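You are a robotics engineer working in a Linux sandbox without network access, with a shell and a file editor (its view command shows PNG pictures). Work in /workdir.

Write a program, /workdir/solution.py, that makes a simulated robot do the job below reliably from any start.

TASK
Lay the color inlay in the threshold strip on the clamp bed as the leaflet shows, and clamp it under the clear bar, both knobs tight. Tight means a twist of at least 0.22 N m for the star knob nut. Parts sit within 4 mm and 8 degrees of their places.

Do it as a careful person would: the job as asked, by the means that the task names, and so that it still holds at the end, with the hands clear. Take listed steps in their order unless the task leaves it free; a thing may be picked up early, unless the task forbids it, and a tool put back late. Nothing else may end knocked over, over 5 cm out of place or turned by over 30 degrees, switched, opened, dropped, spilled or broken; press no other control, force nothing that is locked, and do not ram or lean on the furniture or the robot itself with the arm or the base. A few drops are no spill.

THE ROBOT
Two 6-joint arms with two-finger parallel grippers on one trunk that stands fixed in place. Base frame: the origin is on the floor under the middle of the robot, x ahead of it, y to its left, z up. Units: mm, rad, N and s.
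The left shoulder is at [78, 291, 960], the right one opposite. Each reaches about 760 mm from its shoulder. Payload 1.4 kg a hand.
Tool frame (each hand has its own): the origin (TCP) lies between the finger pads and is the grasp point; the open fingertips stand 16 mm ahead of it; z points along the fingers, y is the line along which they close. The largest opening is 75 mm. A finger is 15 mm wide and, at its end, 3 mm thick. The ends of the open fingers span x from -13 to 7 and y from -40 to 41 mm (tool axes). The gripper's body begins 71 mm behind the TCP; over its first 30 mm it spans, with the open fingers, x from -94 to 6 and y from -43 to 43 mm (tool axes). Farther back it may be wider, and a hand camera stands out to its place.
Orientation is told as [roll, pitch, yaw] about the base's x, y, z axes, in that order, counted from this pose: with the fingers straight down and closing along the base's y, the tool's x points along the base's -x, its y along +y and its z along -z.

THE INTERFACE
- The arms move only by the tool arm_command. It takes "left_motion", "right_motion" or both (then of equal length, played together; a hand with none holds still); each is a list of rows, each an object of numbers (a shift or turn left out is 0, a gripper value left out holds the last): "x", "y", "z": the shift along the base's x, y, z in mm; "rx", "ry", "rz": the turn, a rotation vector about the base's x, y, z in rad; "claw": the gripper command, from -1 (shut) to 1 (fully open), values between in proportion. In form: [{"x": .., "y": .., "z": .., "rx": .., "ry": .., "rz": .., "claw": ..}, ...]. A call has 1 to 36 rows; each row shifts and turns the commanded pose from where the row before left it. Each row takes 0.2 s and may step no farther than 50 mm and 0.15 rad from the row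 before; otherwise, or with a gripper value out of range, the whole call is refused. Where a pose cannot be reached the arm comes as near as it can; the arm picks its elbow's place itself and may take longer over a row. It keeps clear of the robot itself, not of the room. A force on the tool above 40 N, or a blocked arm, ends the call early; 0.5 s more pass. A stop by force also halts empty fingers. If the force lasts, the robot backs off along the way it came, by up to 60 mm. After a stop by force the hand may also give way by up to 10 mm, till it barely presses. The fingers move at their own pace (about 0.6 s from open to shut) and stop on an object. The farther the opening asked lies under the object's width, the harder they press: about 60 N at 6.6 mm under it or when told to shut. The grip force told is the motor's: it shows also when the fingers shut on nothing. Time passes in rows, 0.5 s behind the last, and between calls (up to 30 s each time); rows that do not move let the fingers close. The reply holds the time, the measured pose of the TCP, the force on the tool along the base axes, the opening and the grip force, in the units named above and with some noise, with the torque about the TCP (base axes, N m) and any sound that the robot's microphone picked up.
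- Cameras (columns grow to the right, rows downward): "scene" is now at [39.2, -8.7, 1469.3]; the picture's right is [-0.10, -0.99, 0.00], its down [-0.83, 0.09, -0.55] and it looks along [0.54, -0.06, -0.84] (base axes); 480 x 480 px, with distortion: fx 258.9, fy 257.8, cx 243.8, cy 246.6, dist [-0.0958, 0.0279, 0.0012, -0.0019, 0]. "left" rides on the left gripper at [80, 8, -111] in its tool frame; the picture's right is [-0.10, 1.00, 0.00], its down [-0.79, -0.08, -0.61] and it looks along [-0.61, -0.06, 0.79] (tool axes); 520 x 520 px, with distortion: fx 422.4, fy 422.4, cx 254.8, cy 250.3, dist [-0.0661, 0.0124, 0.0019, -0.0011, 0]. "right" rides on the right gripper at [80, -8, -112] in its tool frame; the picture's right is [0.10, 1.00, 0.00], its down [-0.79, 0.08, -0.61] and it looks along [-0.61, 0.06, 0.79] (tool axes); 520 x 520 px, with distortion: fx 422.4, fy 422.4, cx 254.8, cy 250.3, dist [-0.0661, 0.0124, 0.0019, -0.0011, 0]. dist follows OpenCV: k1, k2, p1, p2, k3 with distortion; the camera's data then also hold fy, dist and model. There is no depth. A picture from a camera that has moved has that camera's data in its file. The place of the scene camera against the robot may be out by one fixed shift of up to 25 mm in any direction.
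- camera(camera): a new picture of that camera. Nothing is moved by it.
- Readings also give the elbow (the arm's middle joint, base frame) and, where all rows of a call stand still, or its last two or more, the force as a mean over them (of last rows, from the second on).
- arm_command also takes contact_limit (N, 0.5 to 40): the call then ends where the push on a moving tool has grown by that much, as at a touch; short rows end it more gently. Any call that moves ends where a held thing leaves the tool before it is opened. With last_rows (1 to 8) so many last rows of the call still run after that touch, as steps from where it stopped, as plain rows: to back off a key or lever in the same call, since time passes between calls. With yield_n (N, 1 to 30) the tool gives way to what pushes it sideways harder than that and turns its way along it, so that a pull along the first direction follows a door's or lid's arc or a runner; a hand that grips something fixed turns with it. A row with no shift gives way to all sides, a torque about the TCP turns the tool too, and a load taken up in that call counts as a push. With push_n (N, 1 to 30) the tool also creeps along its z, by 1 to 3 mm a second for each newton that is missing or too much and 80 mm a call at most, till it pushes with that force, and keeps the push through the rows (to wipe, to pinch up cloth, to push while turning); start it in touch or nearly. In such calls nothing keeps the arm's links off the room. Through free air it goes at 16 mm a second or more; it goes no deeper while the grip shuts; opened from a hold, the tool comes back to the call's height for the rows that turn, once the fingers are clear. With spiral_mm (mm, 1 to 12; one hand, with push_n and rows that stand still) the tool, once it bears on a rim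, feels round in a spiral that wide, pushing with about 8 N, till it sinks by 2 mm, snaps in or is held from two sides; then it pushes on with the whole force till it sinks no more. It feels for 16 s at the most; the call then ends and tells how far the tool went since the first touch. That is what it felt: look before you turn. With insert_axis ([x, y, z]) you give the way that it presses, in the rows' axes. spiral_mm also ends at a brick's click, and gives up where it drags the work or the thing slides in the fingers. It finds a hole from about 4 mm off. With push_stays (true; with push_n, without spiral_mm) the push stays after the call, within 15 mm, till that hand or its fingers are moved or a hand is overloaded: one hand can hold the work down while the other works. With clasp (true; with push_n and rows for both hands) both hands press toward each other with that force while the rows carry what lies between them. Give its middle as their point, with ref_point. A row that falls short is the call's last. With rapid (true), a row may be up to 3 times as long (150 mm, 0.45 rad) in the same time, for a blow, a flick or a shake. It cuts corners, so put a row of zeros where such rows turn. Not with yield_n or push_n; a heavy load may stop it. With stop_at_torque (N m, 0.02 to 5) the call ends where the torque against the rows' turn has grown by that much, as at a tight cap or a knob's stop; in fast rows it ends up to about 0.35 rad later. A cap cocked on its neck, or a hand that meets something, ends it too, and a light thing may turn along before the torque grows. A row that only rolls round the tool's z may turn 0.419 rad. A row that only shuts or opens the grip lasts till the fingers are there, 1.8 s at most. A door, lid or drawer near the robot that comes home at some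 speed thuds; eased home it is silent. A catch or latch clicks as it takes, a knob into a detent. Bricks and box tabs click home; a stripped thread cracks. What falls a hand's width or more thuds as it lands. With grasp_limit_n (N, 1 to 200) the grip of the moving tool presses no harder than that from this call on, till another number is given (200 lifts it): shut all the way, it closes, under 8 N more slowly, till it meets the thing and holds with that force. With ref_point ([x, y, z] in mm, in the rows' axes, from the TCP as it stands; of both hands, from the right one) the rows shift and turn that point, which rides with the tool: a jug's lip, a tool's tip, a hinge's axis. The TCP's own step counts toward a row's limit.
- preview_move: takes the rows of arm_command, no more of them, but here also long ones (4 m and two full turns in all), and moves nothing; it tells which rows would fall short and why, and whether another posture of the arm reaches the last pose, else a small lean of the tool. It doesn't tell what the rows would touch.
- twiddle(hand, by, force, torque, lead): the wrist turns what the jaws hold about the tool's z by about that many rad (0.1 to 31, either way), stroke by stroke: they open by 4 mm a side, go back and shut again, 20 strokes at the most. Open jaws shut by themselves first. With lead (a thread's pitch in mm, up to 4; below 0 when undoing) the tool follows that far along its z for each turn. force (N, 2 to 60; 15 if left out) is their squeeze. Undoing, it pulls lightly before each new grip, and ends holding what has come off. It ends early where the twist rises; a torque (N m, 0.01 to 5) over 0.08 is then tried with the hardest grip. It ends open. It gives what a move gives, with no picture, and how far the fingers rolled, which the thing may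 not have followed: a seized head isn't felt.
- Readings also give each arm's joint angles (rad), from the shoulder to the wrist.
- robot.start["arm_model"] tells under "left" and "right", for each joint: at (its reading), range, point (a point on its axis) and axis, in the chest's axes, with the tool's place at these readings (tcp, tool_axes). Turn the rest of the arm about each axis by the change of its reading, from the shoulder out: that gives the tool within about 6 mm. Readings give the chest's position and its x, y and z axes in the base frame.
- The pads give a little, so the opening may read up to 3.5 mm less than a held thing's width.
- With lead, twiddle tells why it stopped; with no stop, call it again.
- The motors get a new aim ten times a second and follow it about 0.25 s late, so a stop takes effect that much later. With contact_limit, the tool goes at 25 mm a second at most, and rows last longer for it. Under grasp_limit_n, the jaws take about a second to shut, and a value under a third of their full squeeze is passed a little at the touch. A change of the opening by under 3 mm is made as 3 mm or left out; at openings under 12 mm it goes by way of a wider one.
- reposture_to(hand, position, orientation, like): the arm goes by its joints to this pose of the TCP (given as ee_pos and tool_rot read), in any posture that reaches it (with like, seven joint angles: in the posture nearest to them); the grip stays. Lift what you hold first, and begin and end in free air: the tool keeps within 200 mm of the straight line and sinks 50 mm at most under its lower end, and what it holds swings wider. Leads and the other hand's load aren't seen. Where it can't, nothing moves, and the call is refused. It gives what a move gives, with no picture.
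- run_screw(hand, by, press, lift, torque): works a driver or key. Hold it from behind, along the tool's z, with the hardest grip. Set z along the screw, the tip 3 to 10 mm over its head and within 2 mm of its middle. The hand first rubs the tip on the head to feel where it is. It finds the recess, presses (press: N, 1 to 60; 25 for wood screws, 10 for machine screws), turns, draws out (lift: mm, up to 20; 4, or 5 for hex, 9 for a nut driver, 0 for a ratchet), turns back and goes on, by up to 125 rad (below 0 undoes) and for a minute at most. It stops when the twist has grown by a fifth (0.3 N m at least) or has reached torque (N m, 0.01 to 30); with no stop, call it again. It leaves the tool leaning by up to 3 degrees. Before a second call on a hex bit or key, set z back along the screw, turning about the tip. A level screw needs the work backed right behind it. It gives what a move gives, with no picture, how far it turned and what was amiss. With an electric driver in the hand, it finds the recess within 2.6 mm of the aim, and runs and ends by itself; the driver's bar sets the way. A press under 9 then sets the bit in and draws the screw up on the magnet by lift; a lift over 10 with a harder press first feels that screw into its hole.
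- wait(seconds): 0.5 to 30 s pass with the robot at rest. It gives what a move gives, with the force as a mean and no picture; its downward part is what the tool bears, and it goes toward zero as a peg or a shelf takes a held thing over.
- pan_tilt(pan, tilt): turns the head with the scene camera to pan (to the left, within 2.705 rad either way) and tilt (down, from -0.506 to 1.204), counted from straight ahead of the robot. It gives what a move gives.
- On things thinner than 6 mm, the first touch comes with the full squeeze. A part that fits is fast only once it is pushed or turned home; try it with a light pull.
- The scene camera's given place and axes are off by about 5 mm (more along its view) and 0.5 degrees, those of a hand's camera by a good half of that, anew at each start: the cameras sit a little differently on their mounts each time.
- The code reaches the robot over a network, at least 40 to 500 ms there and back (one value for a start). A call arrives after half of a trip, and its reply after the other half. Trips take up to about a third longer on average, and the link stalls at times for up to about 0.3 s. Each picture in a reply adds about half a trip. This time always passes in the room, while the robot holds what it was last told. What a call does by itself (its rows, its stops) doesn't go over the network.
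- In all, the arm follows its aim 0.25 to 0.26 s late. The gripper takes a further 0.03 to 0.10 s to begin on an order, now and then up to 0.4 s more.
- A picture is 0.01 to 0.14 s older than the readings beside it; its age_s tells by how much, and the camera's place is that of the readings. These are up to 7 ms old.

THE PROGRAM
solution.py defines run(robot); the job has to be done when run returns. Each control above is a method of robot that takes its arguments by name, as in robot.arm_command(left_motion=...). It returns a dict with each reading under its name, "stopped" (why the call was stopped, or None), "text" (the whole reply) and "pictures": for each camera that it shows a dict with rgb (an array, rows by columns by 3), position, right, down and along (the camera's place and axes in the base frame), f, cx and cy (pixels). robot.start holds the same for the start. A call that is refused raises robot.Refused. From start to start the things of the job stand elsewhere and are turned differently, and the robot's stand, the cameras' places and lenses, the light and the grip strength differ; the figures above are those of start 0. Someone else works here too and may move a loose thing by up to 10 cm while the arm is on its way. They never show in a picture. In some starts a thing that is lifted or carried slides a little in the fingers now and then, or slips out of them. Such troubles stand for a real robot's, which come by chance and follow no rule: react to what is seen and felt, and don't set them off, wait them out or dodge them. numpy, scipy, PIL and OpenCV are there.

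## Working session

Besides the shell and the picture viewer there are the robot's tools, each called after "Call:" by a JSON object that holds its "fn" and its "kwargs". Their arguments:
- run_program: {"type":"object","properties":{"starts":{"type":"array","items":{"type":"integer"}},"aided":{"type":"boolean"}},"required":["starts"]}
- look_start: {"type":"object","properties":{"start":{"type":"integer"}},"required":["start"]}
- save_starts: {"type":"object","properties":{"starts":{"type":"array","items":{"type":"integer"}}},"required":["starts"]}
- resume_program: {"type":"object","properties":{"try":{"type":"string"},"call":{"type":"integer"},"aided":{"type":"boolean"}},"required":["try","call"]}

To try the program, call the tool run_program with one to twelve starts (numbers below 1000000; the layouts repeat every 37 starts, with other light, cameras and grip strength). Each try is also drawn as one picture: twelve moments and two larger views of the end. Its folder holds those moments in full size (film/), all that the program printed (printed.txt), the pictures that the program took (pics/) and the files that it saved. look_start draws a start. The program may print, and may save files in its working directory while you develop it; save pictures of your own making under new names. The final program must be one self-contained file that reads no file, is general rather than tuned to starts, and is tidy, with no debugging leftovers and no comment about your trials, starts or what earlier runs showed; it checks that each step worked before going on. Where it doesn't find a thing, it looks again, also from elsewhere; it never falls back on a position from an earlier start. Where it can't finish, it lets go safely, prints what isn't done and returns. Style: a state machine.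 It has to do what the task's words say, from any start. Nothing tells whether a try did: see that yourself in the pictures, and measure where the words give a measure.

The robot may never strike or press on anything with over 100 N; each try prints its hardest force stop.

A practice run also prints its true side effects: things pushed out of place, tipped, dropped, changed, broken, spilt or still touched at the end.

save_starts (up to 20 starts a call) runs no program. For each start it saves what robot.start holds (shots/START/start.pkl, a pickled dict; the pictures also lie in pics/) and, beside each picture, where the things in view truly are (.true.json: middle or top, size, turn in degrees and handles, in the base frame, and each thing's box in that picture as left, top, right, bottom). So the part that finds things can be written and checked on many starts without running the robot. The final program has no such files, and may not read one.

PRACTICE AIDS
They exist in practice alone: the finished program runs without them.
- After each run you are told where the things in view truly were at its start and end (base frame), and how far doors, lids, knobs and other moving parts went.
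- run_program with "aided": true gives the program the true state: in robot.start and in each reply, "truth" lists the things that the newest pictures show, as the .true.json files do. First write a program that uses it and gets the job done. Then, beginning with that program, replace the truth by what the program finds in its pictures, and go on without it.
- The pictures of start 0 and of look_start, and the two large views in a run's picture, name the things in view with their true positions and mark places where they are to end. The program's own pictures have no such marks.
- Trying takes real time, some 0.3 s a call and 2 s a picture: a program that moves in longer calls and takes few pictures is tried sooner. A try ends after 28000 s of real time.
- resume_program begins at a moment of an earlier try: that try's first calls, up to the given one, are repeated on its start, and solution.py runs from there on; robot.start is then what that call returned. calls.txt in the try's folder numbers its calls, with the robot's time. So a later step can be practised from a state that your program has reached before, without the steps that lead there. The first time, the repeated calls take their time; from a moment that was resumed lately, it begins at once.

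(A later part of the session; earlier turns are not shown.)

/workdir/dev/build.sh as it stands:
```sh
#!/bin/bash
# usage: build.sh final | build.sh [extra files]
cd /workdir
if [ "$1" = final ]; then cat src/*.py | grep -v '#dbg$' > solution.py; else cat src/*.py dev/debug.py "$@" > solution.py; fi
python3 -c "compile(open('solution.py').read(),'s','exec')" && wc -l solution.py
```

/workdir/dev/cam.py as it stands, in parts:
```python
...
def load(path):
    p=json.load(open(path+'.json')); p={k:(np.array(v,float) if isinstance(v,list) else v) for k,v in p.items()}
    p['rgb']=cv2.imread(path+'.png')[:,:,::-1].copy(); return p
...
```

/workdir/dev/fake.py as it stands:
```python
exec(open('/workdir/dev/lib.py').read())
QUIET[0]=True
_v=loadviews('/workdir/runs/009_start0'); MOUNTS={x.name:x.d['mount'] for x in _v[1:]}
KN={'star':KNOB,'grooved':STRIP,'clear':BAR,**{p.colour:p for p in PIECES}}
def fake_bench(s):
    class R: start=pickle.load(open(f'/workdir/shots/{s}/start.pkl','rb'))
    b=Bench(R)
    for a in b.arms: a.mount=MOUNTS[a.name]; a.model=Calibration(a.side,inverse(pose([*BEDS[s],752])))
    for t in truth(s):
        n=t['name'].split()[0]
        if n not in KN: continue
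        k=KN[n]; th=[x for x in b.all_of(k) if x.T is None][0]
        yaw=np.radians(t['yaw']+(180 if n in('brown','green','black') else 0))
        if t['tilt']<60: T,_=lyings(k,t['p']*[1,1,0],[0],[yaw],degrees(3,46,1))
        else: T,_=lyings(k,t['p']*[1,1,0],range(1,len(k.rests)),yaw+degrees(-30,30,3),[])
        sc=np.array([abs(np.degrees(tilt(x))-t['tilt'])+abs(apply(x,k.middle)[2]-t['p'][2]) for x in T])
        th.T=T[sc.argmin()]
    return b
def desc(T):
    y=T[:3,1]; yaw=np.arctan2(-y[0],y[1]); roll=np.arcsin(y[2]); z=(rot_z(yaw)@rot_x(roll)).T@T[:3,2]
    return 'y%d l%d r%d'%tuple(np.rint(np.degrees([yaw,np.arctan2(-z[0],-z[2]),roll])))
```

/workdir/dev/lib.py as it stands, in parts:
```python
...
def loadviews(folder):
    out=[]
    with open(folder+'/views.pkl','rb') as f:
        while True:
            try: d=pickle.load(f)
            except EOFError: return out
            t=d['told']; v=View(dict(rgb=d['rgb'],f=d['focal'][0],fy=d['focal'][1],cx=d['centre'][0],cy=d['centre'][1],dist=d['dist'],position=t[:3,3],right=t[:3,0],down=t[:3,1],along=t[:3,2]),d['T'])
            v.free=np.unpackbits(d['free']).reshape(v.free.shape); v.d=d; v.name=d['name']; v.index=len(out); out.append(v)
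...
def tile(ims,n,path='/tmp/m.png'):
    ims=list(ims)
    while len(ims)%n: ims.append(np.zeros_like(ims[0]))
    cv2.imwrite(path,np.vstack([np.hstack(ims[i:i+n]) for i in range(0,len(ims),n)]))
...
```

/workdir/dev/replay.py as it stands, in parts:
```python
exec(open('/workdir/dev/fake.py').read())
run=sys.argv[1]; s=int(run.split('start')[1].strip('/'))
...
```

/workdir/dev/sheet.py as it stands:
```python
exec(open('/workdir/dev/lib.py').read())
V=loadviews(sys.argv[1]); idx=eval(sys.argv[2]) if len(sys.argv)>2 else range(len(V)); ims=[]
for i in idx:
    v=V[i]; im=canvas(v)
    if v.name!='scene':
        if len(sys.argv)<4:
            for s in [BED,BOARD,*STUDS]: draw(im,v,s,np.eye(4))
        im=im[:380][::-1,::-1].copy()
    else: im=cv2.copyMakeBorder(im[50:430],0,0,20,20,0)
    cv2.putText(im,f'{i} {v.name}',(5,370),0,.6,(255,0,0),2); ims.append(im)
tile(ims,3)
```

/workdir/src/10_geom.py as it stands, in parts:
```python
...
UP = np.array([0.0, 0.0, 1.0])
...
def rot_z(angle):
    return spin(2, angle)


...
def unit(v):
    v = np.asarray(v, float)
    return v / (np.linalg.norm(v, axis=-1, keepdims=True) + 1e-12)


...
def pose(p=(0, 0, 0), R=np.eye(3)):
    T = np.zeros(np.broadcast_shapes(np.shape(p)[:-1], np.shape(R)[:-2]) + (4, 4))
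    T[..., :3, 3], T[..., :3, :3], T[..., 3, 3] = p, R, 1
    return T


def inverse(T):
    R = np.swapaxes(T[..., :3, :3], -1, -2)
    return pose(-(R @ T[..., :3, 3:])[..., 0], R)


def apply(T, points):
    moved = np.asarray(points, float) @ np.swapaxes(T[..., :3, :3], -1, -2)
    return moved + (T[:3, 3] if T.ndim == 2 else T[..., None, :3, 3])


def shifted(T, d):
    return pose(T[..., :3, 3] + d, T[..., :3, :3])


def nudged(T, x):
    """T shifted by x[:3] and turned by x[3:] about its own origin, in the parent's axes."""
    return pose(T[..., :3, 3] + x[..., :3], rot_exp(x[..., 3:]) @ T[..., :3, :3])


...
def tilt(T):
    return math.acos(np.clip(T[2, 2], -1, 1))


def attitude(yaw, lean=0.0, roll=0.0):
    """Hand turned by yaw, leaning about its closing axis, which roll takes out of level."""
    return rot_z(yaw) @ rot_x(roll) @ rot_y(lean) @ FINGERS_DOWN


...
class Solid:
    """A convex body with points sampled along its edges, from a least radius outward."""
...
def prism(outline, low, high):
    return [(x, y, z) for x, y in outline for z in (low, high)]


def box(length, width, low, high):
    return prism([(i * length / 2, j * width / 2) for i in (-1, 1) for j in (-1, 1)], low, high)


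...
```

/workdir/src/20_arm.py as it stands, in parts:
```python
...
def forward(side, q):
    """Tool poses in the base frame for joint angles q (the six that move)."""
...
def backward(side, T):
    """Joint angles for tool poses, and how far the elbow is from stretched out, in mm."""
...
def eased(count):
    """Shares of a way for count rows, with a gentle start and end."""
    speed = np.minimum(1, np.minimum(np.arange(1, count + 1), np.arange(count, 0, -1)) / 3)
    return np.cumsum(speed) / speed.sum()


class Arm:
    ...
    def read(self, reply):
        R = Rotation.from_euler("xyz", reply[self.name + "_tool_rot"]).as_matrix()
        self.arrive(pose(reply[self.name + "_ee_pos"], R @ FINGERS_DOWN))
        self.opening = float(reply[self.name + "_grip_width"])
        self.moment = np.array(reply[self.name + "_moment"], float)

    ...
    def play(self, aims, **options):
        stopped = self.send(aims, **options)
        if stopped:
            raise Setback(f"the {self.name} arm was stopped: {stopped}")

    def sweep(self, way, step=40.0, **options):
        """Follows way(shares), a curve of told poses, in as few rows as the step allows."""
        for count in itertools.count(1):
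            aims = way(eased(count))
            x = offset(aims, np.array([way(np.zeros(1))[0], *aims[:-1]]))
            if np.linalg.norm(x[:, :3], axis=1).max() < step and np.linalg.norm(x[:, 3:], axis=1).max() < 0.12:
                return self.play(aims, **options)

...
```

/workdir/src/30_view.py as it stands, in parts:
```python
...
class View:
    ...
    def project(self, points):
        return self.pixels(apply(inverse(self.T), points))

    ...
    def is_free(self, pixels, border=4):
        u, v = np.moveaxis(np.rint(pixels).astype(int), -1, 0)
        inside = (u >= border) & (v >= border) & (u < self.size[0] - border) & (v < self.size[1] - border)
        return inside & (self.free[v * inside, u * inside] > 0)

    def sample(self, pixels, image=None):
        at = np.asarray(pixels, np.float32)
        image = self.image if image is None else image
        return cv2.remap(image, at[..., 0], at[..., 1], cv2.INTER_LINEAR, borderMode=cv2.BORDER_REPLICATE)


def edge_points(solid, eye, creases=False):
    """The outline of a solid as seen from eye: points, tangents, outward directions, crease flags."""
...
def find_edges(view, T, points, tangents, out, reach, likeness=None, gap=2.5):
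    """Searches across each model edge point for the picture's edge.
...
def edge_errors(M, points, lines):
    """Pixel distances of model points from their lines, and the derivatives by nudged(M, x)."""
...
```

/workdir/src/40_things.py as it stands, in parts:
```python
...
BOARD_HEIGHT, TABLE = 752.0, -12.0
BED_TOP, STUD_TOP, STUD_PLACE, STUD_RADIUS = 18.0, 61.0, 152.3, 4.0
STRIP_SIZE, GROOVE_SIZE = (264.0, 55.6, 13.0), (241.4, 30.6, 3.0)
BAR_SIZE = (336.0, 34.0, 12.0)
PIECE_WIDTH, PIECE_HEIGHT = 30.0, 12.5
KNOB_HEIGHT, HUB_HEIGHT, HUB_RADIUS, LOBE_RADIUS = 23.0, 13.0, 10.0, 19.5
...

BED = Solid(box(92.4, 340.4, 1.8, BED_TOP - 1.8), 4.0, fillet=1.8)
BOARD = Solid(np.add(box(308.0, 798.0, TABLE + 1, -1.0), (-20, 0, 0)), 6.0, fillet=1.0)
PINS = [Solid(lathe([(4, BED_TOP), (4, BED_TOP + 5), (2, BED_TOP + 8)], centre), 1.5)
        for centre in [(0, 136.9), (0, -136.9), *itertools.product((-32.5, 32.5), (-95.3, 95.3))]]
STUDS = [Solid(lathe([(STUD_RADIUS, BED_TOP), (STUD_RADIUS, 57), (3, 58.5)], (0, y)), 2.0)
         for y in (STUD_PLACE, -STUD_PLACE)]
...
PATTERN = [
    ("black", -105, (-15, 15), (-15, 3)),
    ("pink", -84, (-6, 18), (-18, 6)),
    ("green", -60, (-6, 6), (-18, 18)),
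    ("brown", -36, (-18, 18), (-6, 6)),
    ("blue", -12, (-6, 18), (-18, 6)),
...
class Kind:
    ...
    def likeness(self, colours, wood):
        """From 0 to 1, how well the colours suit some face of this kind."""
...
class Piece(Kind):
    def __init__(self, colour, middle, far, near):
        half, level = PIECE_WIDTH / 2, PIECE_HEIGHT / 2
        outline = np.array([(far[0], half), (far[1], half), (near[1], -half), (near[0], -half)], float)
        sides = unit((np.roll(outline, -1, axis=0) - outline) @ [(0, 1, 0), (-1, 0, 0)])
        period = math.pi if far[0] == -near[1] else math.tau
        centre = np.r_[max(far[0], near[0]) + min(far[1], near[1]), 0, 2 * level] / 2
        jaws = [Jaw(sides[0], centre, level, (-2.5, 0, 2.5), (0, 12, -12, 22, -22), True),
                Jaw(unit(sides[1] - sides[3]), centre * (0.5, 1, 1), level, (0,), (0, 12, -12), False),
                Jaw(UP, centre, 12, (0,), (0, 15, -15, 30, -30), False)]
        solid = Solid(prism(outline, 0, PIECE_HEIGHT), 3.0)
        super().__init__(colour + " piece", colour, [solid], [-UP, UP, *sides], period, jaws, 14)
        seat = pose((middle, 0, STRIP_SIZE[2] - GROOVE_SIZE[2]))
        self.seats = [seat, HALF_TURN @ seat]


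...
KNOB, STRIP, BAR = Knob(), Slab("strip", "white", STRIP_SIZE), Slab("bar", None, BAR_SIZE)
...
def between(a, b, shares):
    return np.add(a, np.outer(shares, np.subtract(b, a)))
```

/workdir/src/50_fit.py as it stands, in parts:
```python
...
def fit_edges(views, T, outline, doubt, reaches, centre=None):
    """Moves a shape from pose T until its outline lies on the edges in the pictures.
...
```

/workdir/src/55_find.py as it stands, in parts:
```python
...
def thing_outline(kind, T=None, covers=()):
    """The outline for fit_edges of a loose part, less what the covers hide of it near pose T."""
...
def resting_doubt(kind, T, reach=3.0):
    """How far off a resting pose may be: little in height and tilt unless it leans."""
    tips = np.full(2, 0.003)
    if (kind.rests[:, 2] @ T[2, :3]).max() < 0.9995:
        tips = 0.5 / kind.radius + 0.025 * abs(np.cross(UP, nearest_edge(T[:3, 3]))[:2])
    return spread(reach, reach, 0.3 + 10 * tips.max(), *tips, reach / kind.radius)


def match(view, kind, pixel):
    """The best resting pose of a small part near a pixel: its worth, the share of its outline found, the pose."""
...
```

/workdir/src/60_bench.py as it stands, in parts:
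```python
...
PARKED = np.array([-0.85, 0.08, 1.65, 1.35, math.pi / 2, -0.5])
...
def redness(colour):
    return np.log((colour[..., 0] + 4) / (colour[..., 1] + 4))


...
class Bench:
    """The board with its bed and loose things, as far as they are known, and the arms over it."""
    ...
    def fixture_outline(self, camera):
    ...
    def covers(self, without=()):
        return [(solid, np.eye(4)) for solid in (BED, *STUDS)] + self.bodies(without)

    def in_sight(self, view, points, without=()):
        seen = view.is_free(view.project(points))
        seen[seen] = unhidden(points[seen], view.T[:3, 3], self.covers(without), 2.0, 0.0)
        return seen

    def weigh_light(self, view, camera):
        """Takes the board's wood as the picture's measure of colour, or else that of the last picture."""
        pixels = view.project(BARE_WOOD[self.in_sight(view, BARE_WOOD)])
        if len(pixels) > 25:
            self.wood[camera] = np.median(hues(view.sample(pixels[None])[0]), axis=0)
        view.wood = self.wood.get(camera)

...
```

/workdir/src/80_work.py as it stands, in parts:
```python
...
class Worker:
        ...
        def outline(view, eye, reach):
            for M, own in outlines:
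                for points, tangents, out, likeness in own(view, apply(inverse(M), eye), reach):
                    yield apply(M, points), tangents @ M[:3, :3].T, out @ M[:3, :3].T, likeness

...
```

View /tmp/m.png

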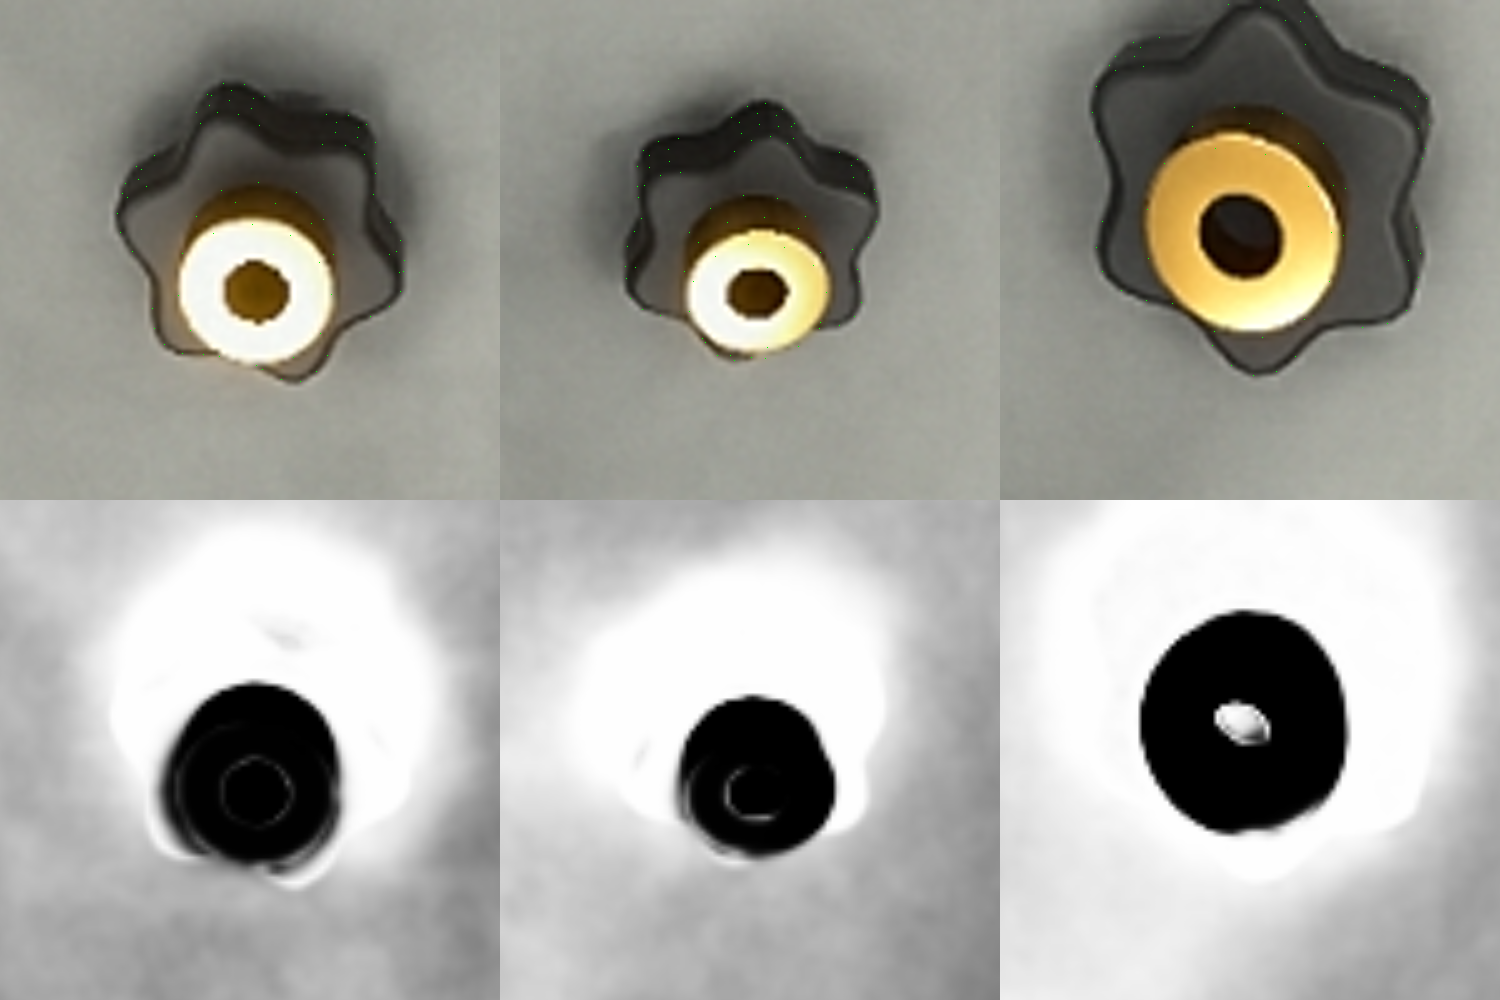

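```bash
cd /workdir; awk '/STATE LAY/{c++} c==1' runs/013_start3/dbg.txt | sed -n '1,48p' | cut -c1-130; grep -n "^look\|STATE LAY" runs/013_start1/dbg.txt | grep -A5 "LAY ('pink piece', 0\|LAY ('black piece', 0" | cut -c1-50
```

```text
STATE LAY ('strip', 0) call 71 t=178
     settle [ 7.2  1.1 -9.3  1.7 -1.6 -0.1] lead [ 6.5  2.5  9.3  1.7 -1.6  0.1]
     settle [ 0.2  2.3  0.8  0.3 -0.1  0.1] lead [ 5.9  4.8 11.6  1.7 -1.5  0.2]
     settle [ 0.6  2.4  1.2  0.3 -0.2  0.2] lead [ 6.4  6.1 12.4  1.9 -1.6  0.3]
     settle [ 0.5  2.1  1.1  0.3 -0.2  0.1] lead [ 6.7  6.9 13.   2.  -1.7  0.3]
     settle [-0.3  1.3 -1.   0.1 -0.  -0.1] lead [ 6.1  7.1 11.4  2.  -1.6  0.2]
look 27 left (0.7, 245) at [  5.1 149.7 117.9] moved [ 2.1 -1.4  0.3 -0.2  0.1 -0.4]
look 28 right (0.89, 76) at [ 1.3 -7.4 55.8] moved [ 0.1 -0.8 -1.  -0.  -0.1 -0.2]
  held 0.8 296 moved [ 3.9 -0.3 -3.  -0.3 -0.1  0.4] opening 55.7
  over [ 1.4 -6.6 15.9  0.1  0.2 -0.5]
     settle [-1.6  6.8 -4.8 -0.1 -0.2  0.5] lead [ 6.1  6.  10.5  1.9 -1.6  0.3]
     settle [-2.4  3.8 -1.5 -0.3  0.1  0.2] lead [ 4.8  7.7  9.8  1.7 -1.5  0.3]
     settle [-0.6  2.   0.5 -0.2  0.   0.2] lead [ 5.4  8.  11.   1.6 -1.5  0.4]
     settle [ 0.8  0.2  0.3 -0.2 -0.1 -0.1] lead [ 6.3  7.2 11.1  1.5 -1.6  0.2]
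     settle [ 0.8  0.1  0.3 -0.2 -0.1 -0.1] lead [ 6.7  7.2 11.2  1.4 -1.6  0.1]
     settle [-0.3 -0.2 -0.1 -0.2 -0.  -0. ] lead [ 5.9  7.  10.9  1.3 -1.6  0.2]
look 29 left (0.69, 282) at [  4.9 149.5 117.6] moved [ 0.1 -1.   0.  -0.1  0.  -0.3]
look 30 right (0.98, 88) at [-0.1 -0.  51.3] moved [ 0.2 -1.  -0.7  0.   0.2 -0.3]
  held 0.92 340 moved [-0.2  0.1  0.4 -0.3  0.1  0.1] opening 55.7
  over [-0.   1.2 11.3  0.1  0.4 -0. ]
     settle [-0.1 -1.1 -0.3 -0.1 -0.4  0. ] lead [ 6.2  5.9 10.2  1.2 -1.5  0.2]
     settle [-0.8 -0.5  2.7 -0.1  0.   0.1] lead [ 5.4  5.9 12.9  1.1 -1.5  0.3]
     settle [-0.7 -0.4  2.7 -0.1  0.   0.1] lead [ 5.   5.8 14.4  1.1 -1.4  0.3]
     settle [ 0.3  0.4  1.9  0.2 -0.2 -0.1] lead [ 5.5  6.1 15.   1.3 -1.6  0.2]
     settle [ 0.7  0.6  1.6  0.3 -0.4 -0.1] lead [ 6.1  6.5 15.8  1.5 -1.9  0.2]
     settle [ 0.4  0.5  1.6  0.2 -0.4 -0. ] lead [ 6.1  7.1 16.7  1.6 -2.2  0.2]
  down [ 0.5  1.   6.7  0.4 -0.4 -0.3]
look 31 left (0.71, 314) at [  4.7 149.3 117.3] moved [-0.1 -0.8  0.  -0.   0.  -0.2]
STATE CHECK ('strip', 0) call 97 t=227
look 32 right (0.8, 198) at [ 4.6  4.  88.7] moved [ 1.8 -0.2 -1.3  0.2 -0.1 -0.2]
  inlay 0.54 73 [-0.1  3.2  1.5  0.2  0.   0.5]
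STATE CHOOSE ('strip', 0) call 98 t=227
STATE FIND ('black piece', 0) call 98 t=227
STATE TAKE ('black piece', 0) call 98 t=227
plan black piece right 0.38 True y46 l0 r0 [ -61.2 -359.3   21.7] 42.0
look 33 right (0.85, 29) at [ -60.  -355.2   70.2] moved [ 0.6  1.2 -0.   0.  -0.   0.1]
  found black piece 15.93 0.92 [ -64.3 -363.1    6.2] -131.64 0.01
plan black piece right 0.43 True y48 l0 r0 [ -61.2 -359.6   21.7] 42.0
     settle [-0.7 -1.1 -1.8 -0.2  0.4  0.1] lead [-0.2 -0.7 -1.2 -0.2  0.3  0.2]
     settle [-0.6  0.1 -1.3 -0.3  0.3  0.1] lead [-0.8 -0.5 -2.4 -0.5  0.5  0.3]
  at grip [-0.3 -1.7 -1.7 -0.1  0.1  0.1]
  closed 29.4 [-1.1 -2.  -2.3 -0.3  0.3  0.1]
look 34 right (0.97, 30) at [ -63.7 -359.7   47.3] moved [ 0.7  1.4  0.   0.  -0.   0.1]
  held 0.74 25 moved [-1.3 -0.4  0.4  0.6 -1.6 -0.3] opening 29.4
STATE SHIFT ('black piece', 0) call 108 t=251
stage 0.48 y-90 l2 r1 [-122.2 -181.8   19.8] 0.0
look 35 right (0.93, 42) at [-121.  -180.8   48.1] moved [ 1.1  2.5  0.8  0.  -0.   0.1]
     settle [ -1.5  -0.9 -13.4   0.2   0.5   0.2] lead [ 0.2  1.8 -2.   0.3  0.4  0.1]
130:STATE LAY ('black piece', 0) call 120 t=236
135:look 40 right (0.92, 130) at [   0.3 -106.    
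147:look 41 right (0.92, 144) at [  -1.3 -104.9   
159:look 42 right (0.97, 146) at [  -1.1 -105.2   
165:look 43 right (0.91, 145) at [  -1.8 -108.1   
172:look 44 left (1.0, 50) at [-58.  301.7  70.6] 
--
238:STATE LAY ('pink piece', 0) call 201 t=381
243:look 52 left (0.95, 146) at [  0.1 -71.1  68.8
259:look 53 left (0.94, 154) at [  0.4 -75.7  61.1
271:look 54 left (0.93, 150) at [  1.2 -77.3  60.3
277:look 55 left (0.94, 152) at [ -5.9 -65.3  57.1
284:look 56 left (0.69, 35) at [ 22.1 432.4  58. ]
```

```bash
cd /workdir; python3 dev/sheet.py runs/013_start3 "[28,30,32,27,29,31]" plain; cp /tmp/m.png /tmp/m2.png;  python3 dev/sheet.py runs/013_start1 "[40,42,43,52,54,55]" plain
```

```text
(no output)
```

View /tmp/m2.png

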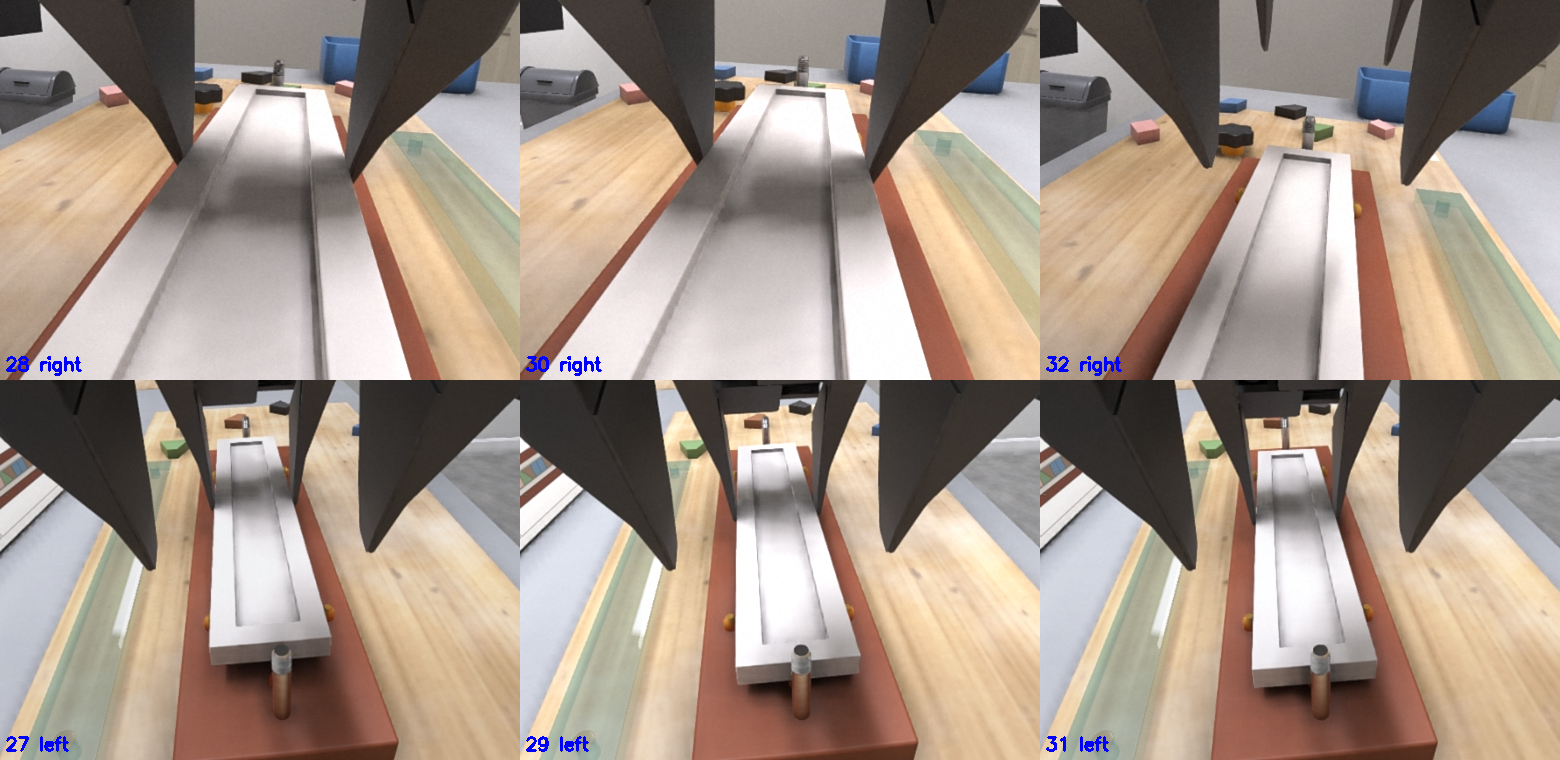

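View /tmp/m.png

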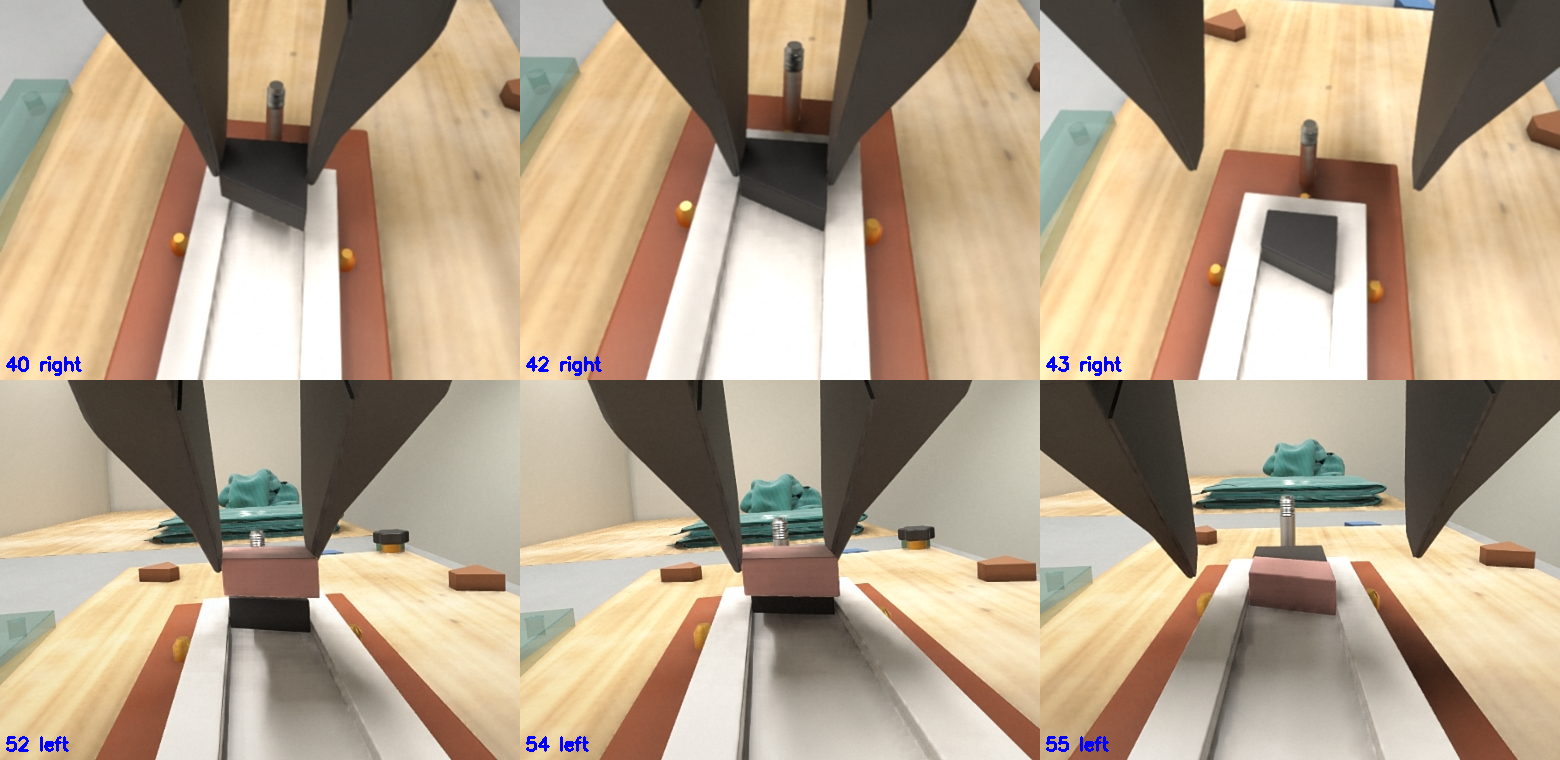

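```bash
cd /workdir; cat > dev/dims.py <<'E'
exec(open('/workdir/dev/fake.py').read())
import re
def outline_of(row,inset):
    _,_,far,near=row; o=np.array([(far[0],15),(far[1],15),(near[1],-15),(near[0],-15)],float)
    n=unit((np.roll(o,-1,axis=0)-o)@[(0,1),(-1,0)]); c=(n*o).sum(1)-inset
    return np.array([np.linalg.solve([n[i-1],n[i]],[c[i-1],c[i]]) for i in range(4)])
data=[]
for r in ('013_start1','013_start3'):
    V=loadviews('runs/'+r); b=fake_bench(int(r.split('start')[1])); L=open(f'runs/{r}/dbg.txt').read().split('\n'); i=None
    for t in b.things: t.T=None
    for l in L:
        if l.startswith('look'): i=int(l.split()[1]); b.weigh_light(V[i],V[i].name)
        m=re.match(r'  found (\w+) piece (\S+) (\S+) \[(.*)\] (\S+) (\S+)',l)
        if m and float(m[6])<1 and V[i].d['pinned']:
            k=KN[m[1]]; p=np.array(m[4].split(),float); v=V[i]
            if np.linalg.norm(v.T[:3,3]-p)>330 or p[2]<0: continue
            T=pose(p*(1,1,0),rot_z(np.radians(float(m[5]))))
            T=fit_edges([v],T,thing_outline(k),resting_doubt(k,T),(3,2,2)).T
            pts,tg,out,cr=edge_points(Solid(k.corners,1.5),apply(inverse(T),v.T[:3,3]),True)
            pts,lines,st=find_edges(v,T,pts,tg,out,2,lambda a,b_:k.likeness(a,v.wood)); ok=st>8
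            row=[x for x in PATTERN if x[0]==m[1]][0]; C=np.array(prism(outline_of(row,0),0,PIECE_HEIGHT))
            W=[]
            for q in pts[ok]:
                best=min(((np.linalg.norm(q-C[a])+np.linalg.norm(q-C[c])-np.linalg.norm(C[a]-C[c]),a,c) for a in range(8) for c in range(a)))
                w=np.zeros(8); s=np.linalg.norm(q-C[best[1]])/np.linalg.norm(C[best[1]]-C[best[2]]); w[best[1]]=1-s; w[best[2]]=s; W.append(w)
            data.append((v,T,row,np.array(W),lines[ok]))
print(len(data))
def res(x,D):
    out=[]
    for j,(v,T,row,W,lines) in enumerate(D):
        a,c=outline_of(row,x[0]),outline_of(row,x[1]); C=np.array([(*p,z) for i in range(4) for p,z in ((a[i],0),(c[i],x[2]))])
        e=x[3+3*j:6+3*j]; out.append(edge_errors(inverse(v.T)@nudged(T,np.r_[e[:2],0,0,0,e[2]]),W@C,lines)[0])
    return np.concatenate(out)
for name,D in [('all',data)]+[(p[0],[d for d in data if d[2] is p]) for p in PATTERN]:
    s=least_squares(res,np.r_[0,0,12.5,np.zeros(3*len(D))],args=(D,),loss='cauchy',f_scale=.4); print(name,len(D),s.x[:3].round(2).tolist(),np.median(abs(s.fun)).round(2))
E
python3 dev/dims.py; python3 -c "
import json
for t in json.load(open('shots/3/pics/000_scene.true.json'))['things']: print(t['name'],t['size'])"
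```

```text
52
all 52 [0.2, 0.12, 12.09] 0.2
black 5 [0.15, 0.16, 12.05] 0.22
pink 21 [0.19, 0.05, 12.14] 0.15
green 6 [0.19, 0.15, 12.06] 0.17
brown 13 [0.21, 0.19, 11.99] 0.17
blue 7 [0.35, 0.27, 12.01] 0.14
grooved threshold strip [264.0, 56.0, 13.0]
blue inlay piece [36.0, 30.0, 13.0]
blue inlay piece [36.0, 30.0, 13.0]
brown inlay piece [36.0, 30.0, 13.0]
brown inlay piece [36.0, 30.0, 13.0]
green inlay piece [36.0, 30.0, 13.0]
green inlay piece [36.0, 30.0, 13.0]
pink inlay piece [36.0, 30.0, 13.0]
pink inlay piece [36.0, 30.0, 13.0]
black inlay piece [30.0, 30.0, 13.0]
black inlay piece [30.0, 30.0, 13.0]
clear pressure bar [336.0, 34.0, 12.0]
star knob nut [39.0, 35.0, 23.0]
star knob nut [39.0, 35.0, 23.0]
```

```bash
cd /workdir; cat > dev/bundle.py <<'E'
exec(open('/workdir/dev/fake.py').read())
import re, scipy.sparse as sp, scipy.sparse.linalg as spl
names={}
def par(n): return names.setdefault(n,len(names))
obs=[]; cams=[]
def add(ci,v,T,pts,tg,out,like,rule,reach=3):
    pts,lines,st=find_edges(v,T,pts,tg,out,reach,like); ok=st>8
    for p,l in zip(pts[ok],lines[ok]): obs.append((ci,apply(T,p),l,[(par(n),T[:3,:3]@np.array(d,float)) for n,d in rule(p)]))
def boxrule(n,hx,hy,zmid,own=None):
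    def rule(p):
        r=[(n+(' top' if p[2]>zmid else ' low'),(0,0,1))]; lev=' t' if p[2]>zmid else ' l'
        if abs(p[0])>hx-2.5: r.append((n+' x'+lev,(np.sign(p[0]),0,0)))
        if abs(p[1])>hy-2.5: r.append((n+' y'+lev,(0,np.sign(p[1]),0)))
        if own: r+=[('#'+own+'x',(1,0,0)),('#'+own+'y',(0,1,0)),('#'+own+'r',(-p[1]/100,p[0]/100,0))]
        return r
    return rule
for r in sys.argv[1:]:
    s=int(r.split('start')[1]); V=loadviews(r); b=fake_bench(s); L=open(f'{r}/dbg.txt').read().split('\n')
    lay=[i for i,l in enumerate(L) if l.startswith('plan strip')][0]; first=[int(l.split()[1]) for l in L[:lay] if l.startswith('look')][-1]
    for v in V[1:min(first+1,60)]:
        if not v.d['pinned']: continue
        b.weigh_light(v,v.name); eye=v.T[:3,3]
        px=v.project(np.array([(x,y,18.) for x in (-40,40) for y in range(-160,161,20)])); px=px[v.is_free(px)]
        if len(px)>3: b.bed_redness[v.name]=np.median(redness(v.sample(px[None])))-0.13
        if v.name not in b.bed_redness: continue
        ci=len(cams); cams.append(v)
        for j,(pts,tg,out,like) in enumerate(b.fixture_outline(v.name)(v,eye,3)):
            if j==0: rule=boxrule('bed',48,172,9)
            elif j==1: rule=lambda p:[('board '+('top' if p[2]>-6 else 'low'),(0,0,1))]+[('board xlo',(1,0,0))]*int(p[0]<-172)+[('board xhi',(1,0,0))]*int(p[0]>132)+[('board y',(0,np.sign(p[1]),0))]*int(abs(p[1])>397)
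            elif j<8: rule=lambda p:[('pin '+('top' if p[2]>24.5 else 'mid' if p[2]>22 else 'low'),(0,0,1))]+([('pin x',(np.sign(p[0]),0,0)),('pin y',(0,np.sign(p[1]),0))] if abs(p[0])>15 else [('endpin y',(0,np.sign(p[1]),0))])
            else: rule=lambda p:[('stud '+('top' if p[2]>56 else 'low'),(0,0,1)),('stud y',(0,np.sign(p[1]),0))]
            add(ci,v,np.eye(4),pts,tg,out,like,rule)
        for n,t in enumerate(b.things):
            k=t.kind
            if k is KNOB or tilt(t.T)>0.01 or t.T[2,3]<-1 or not b.in_sight(v,apply(t.T,k.surface),[t]).mean()>0.3 or np.linalg.norm(eye-t.middle)>480: continue
            f=fit_edges([v],t.T,thing_outline(k,t.T,b.covers([t])),resting_doubt(k,t.T),(5,3,2))
            if f.share<0.6: continue
            own=f'{s}_{n}'
            def prule(p,own=own,k=k,M=inverse(t.T)@f.T): 
                return [('piece '+('top' if p[2]>6 else 'low'),(0,0,1)),('piece grow',(p[0]/15,p[1]/15,0)),('#'+own+'x',(1,0,0)),('#'+own+'y',(0,1,0)),('#'+own+'r',(-p[1]/100,p[0]/100,0))]
            rule=prule if k.radius<50 else boxrule(k.name,k.size[0]/2,k.size[1]/2,6,own)
            for pts,tg,out,like in thing_outline(k,f.T,b.covers([t]))(v,apply(inverse(f.T),eye),2):
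                pts,lines,st=find_edges(v,f.T,pts,tg,out,2,like); ok=st>8
                for p,l in zip(pts[ok],lines[ok]): obs.append((ci,apply(t.T,p),l,[(par(a),t.T[:3,:3]@np.array(d,float)) for a,d in rule(p)]))
N=len(names); C=len(cams); print(len(obs),'points',C,'cams')
ci=np.array([o[0] for o in obs]); P=np.array([o[1] for o in obs]); LN=np.array([o[2] for o in obs])
rows=[];cols=[];D=[]
for i,o in enumerate(obs):
    for c,d in o[3]: rows.append(i);cols.append(c);D.append(d)
rows,cols,D=np.array(rows),np.array(cols),np.array(D)
x=np.zeros(N); cx=np.zeros((C,6)); T0=np.array([v.T for v in cams])
sig=np.array([0.01 if n in('board top',) else 0.05 if n in ('board y',) else 3 for n in names]); prior=np.r_[sig,np.tile([2,2,2,.008,.008,.008],C)]**-2.
for it in range(14):
    Q=P.copy(); np.add.at(Q,rows,D*x[cols,None]); Tc=nudged(T0,cx)[ci]
    rel=Q-Tc[:,:3,3]; loc=np.einsum('nji,nj->ni',Tc[:,:3,:3],rel); e=(LN*loc).sum(1)/loc[:,2]
    g=np.einsum('nij,nj->ni',Tc[:,:3,:3],(LN-e[:,None]*UP)/loc[:,2:])
    J=sp.hstack([sp.coo_matrix(((g[rows]*D).sum(1),(rows,cols)),shape=(len(e),N)),sp.coo_matrix((np.c_[-g,np.cross(g,rel)].ravel(),(np.repeat(np.arange(len(e)),6),(ci[:,None]*6+np.arange(6)).ravel())),shape=(len(e),6*C))]).tocsr()
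    w=1/(1+(e/max(.4,2-it*.3))**2)/1.0
    H=(J.T@sp.diags(w)@J).toarray()+np.diag(prior); st=-np.linalg.solve(H,J.T@(w*e)+prior*np.r_[x,cx.ravel()]); x+=st[:N]; cx+=st[N:].reshape(C,6)
sd=np.sqrt(np.diag(np.linalg.inv(H)))
print('median',np.median(abs(e)),'cam shift',cx[:,:3].mean(0),cx[:,:3].std(0))
print('; '.join(f'{n} {x[i]:.2f}({sd[i]:.2f})' for n,i in sorted(names.items()) if n[0]!='#'))
E
time python3 dev/bundle.py runs/012_start17 runs/013_start1 runs/013_start3; python3 -c "
import json
for t in json.load(open('shots/3/pics/000_scene.true.json'))['things'][-2:]: print(t)"
```

```text
{'name': 'star knob nut', 'centre': [447.0, 211.0, 763.0], 'size': [39.0, 35.0, 23.0], 'yaw': 169.0, 'tilt': 0, 'foot_top_z': [752.0, 775.0], 'box': [166, 257, 179, 270]}
{'name': 'star knob nut', 'centre': [587.0, -305.0, 763.0], 'size': [39.0, 35.0, 23.0], 'yaw': -172.0, 'tilt': 0, 'foot_top_z': [752.0, 775.0], 'box': [326, 224, 337, 235]}Traceback (most recent call last):
  File "/workdir/dev/bundle.py", line 35, in <module>
    if k is KNOB or tilt(t.T)>0.01 or t.T[2,3]<-1 or not b.in_sight(v,apply(t.T,k.surface),[t]).mean()>0.3 or np.linalg.norm(eye-t.middle)>480: continue
                    ~~~~^^^^^
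  File "/workdir/src/10_geom.py", line 91, in tilt
    return math.acos(np.clip(T[2, 2], -1, 1))
                             ~^^^^^^
TypeError: 'NoneType' object is not subscriptable

real	0m0.804s
user	0m0.611s
sys	0m0.252s
```

```bash
cd /workdir; sed -i 's/if k is KNOB or tilt(t.T)>0.01/if t.T is None or k is KNOB or tilt(t.T)>0.01/' dev/bundle.py; time python3 dev/bundle.py runs/012_start17 runs/013_start1 runs/013_start3; python3 -c "
import json
for t in json.load(open('shots/17/pics/000_scene.true.json'))['things']: print(t['name'],t['size'],t.get('foot_top_z'),t.get('handles',''))"
```

```text
37132 points 105 cams
median 0.13232280671197427 cam shift [ 0.9 -0.1  0.9] [1.2 0.7 1.3]
bar low -0.28(0.15); bar top -0.52(0.16); bar x l 0.34(0.12); bar x t 0.10(0.11); bar y l -0.01(0.12); bar y t -0.12(0.13); bed low 0.40(0.15); bed top 0.79(0.13); bed x l -0.09(0.06); bed x t 0.17(0.03); bed y l 0.29(0.06); bed y t 0.26(0.07); board low -2.81(0.23); board top -0.00(0.01); board xhi -0.35(0.11); board xlo 0.35(0.07); board y -0.05(0.05); endpin y -0.03(0.07); piece grow -0.22(0.01); piece low -1.34(0.15); piece top -1.61(0.14); pin low 0.98(0.14); pin mid 0.30(0.16); pin top 0.70(0.14); pin x 0.23(0.03); pin y -0.10(0.05); strip low -2.81(0.19); strip top -2.34(0.14); strip x l -0.16(0.09); strip x t 0.19(0.06); strip y l -0.11(0.06); strip y t 0.29(0.02); stud low 0.92(0.17); stud top 0.44(0.17); stud y 0.05(0.06)
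grooved threshold strip [264.0, 56.0, 13.0] [752.0, 765.0] 
blue inlay piece [36.0, 30.0, 13.0] [752.0, 765.0] 
brown inlay piece [36.0, 30.0, 13.0] [752.0, 765.0] 
brown inlay piece [36.0, 30.0, 13.0] [735.0, 764.0] 
green inlay piece [36.0, 30.0, 13.0] [752.0, 765.0] 
green inlay piece [36.0, 30.0, 13.0] [752.0, 765.0] 
pink inlay piece [36.0, 30.0, 13.0] [752.0, 765.0] 
pink inlay piece [36.0, 30.0, 13.0] [752.0, 765.0] 
black inlay piece [30.0, 30.0, 13.0] [752.0, 765.0] 
black inlay piece [30.0, 30.0, 13.0] [752.0, 765.0] 
clear pressure bar [336.0, 34.0, 12.0] [752.0, 764.0] 
star knob nut [39.0, 35.0, 23.0] [752.0, 775.0] 
star knob nut [39.0, 35.0, 23.0] [740.0, 763.0] 
inlay clamp bed [344.0, 96.0, 61.0] [752.0, 813.0] 
inlay parts board [800.0, 310.0, 12.0] [740.0, 752.0] 
real	0m10.154s
user	0m8.074s
sys	0m2.001s
```

```bash
cd /workdir; python3 - <<'E'
p='src/40_things.py'; s=open(p).read()
s=s.replace("BED_TOP, STUD_TOP, STUD_PLACE, STUD_RADIUS = 18.0, 61.0, 152.3, 4.0","BED_TOP, STUD_TOP, STUD_PLACE, STUD_RADIUS = 20.0, 60.3, 152.3, 4.0")
s=s.replace("STRIP_SIZE, GROOVE_SIZE = (264.0, 55.6, 13.0), (241.4, 30.6, 3.0)","STRIP_SIZE, GROOVE_SIZE = (264.0, 56.0, 12.0), (241.4, 30.6, 3.0)")
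s=s.replace("PIECE_WIDTH, PIECE_HEIGHT = 30.0, 12.5","PIECE_WIDTH, PIECE_HEIGHT, JOINT = 29.6, 12.1, 0.2")
s=s.replace("BED = Solid(box(92.4, 340.4, 1.8, BED_TOP - 1.8), 4.0, fillet=1.8)","BED = Solid(box(92.5, 340.8, 3.4, BED_TOP - 1.8), 4.0, fillet=1.8)")
s=s.replace("BOARD = Solid(np.add(box(308.0, 798.0, TABLE + 1, -1.0), (-20, 0, 0)), 6.0, fillet=1.0)","BOARD = Solid(np.add(box(310.0, 800.0, TABLE, 0.0), (-20, 0, 0)), 6.0)")
s=s.replace("itertools.product((-32.5, 32.5), (-95.3, 95.3))","itertools.product((-32.7, 32.7), (-95.2, 95.2))")
s=s.replace("(STUD_RADIUS, 57), (3, 58.5)]","(STUD_RADIUS, STUD_TOP - 1.5), (3, STUD_TOP)]")
s=s.replace("""(near[0], -half)], float)
""","""(near[0], -half)], float)
        outline[:, 0] += JOINT * np.array([1, -1, -1, 1])
""")
open(p,'w').write(s)
p='dev/bundle.py'; s=open(p).read()
s=s.replace("0.01 if n in('board top',)","0.01 if n in('piece low',)").replace("p[2]>24.5 else 'mid' if p[2]>22","p[2]>26.5 else 'mid' if p[2]>24").replace("p[2]>56","p[2]>58")
s=s.replace("        b.weigh_light(v,v.name); eye","        v.T=shifted(v.T,(0.7,0,2.0)); b.weigh_light(v,v.name); eye")
open(p,'w').write(s)
E
python3 dev/bundle.py runs/012_start17 runs/013_start1 runs/013_start3;  python3 dev/bundle.py runs/009_start0 runs/009_start9 runs/009_start18 2>&1 | tail -2
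```

```text
36892 points 105 cams
median 0.1237001240863363 cam shift [ 0.6 -0.   0.4] [1.1 0.7 1.4]
bar low 0.47(0.15); bar top 0.18(0.16); bar x l 0.38(0.11); bar x t 0.23(0.11); bar y l 0.03(0.12); bar y t -0.08(0.12); bed low 0.04(0.12); bed top -0.18(0.11); bed x l -0.09(0.06); bed x t 0.16(0.03); bed y l 0.12(0.07); bed y t 0.10(0.07); board low -0.42(0.16); board top -0.21(0.16); board xhi 0.10(0.12); board xlo 0.21(0.07); board y -0.03(0.05); endpin y -0.03(0.08); piece grow -0.02(0.02); piece low -0.00(0.01); piece top 0.13(0.06); pin low 0.10(0.12); pin mid -0.63(0.13); pin top -0.21(0.12); pin x 0.04(0.03); pin y -0.02(0.05); strip low -1.41(0.16); strip top -0.11(0.11); strip x l -0.04(0.08); strip x t 0.20(0.06); strip y l -0.25(0.05); strip y t 0.07(0.02); stud low 0.09(0.16); stud top -0.15(0.14); stud y 0.03(0.06)
        ~~~~~~~~~~~~~~~~~~~~~~~~~~~~~~~~~~~~~~~~~~~~~~~~~~~~~~~~~^^^
IndexError: list index out of range
```

```bash
cd /workdir; sed -i 's/(4, BED_TOP + 5), (2, BED_TOP + 8)/(4, BED_TOP + 4.5), (2, BED_TOP + 7.8)/' src/40_things.py
cat > dev/t_fric.py <<'E'
def run(robot):
    b=Bench(robot); out=[]; rng=np.random.default_rng(1)
    for arm in b.arms:
        q0=arm.q; arm.sweep(lambda s: forward(arm.side, between(q0, PARKED, s)))
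    def go(arm,q,n,rest,tag):
        a=backward(arm.side,arm.aim)[0]
        arm.play(forward(arm.side,between(a,q,eased(n))),rest=rest); out.append((arm.name,tag,n,rest,q.copy(),arm.q,arm.moment))
    for arm in b.arms:
        for k,(p,yaw,lean) in enumerate([((500,60,900),-90,-20),((430,330,880),0,0)]):
            T=pose(np.array(p)*(1,-arm.side,1),attitude(np.radians(yaw)*-arm.side,np.radians(lean))); qc=backward(arm.side,T)[0]
            go(arm,qc,30,2,'go')
            q=qc.copy()
            for d in [1]*8+[-1]*14+[1]*10:
                q=q+d*0.004; go(arm,q,1,1,'tri%d'%k)
            for w in (1,2,5):
                arm.read(robot.wait(seconds=w)); out.append((arm.name,'wait',w,0,q.copy(),arm.q,arm.moment))
            for i in range(24):
                q=qc+rng.normal(0,1,6)*(0.012 if i%2 else 0.04); go(arm,q,[1,2,4,8][i//2%4]+1,[0,2][i//8%2],'rnd%d'%k)
        go(arm,PARKED,30,2,'go')
    pickle.dump(out,open('fric.pkl','wb'))
E
dev/build.sh dev/t_fric.py
```

```text
1941 solution.py
```

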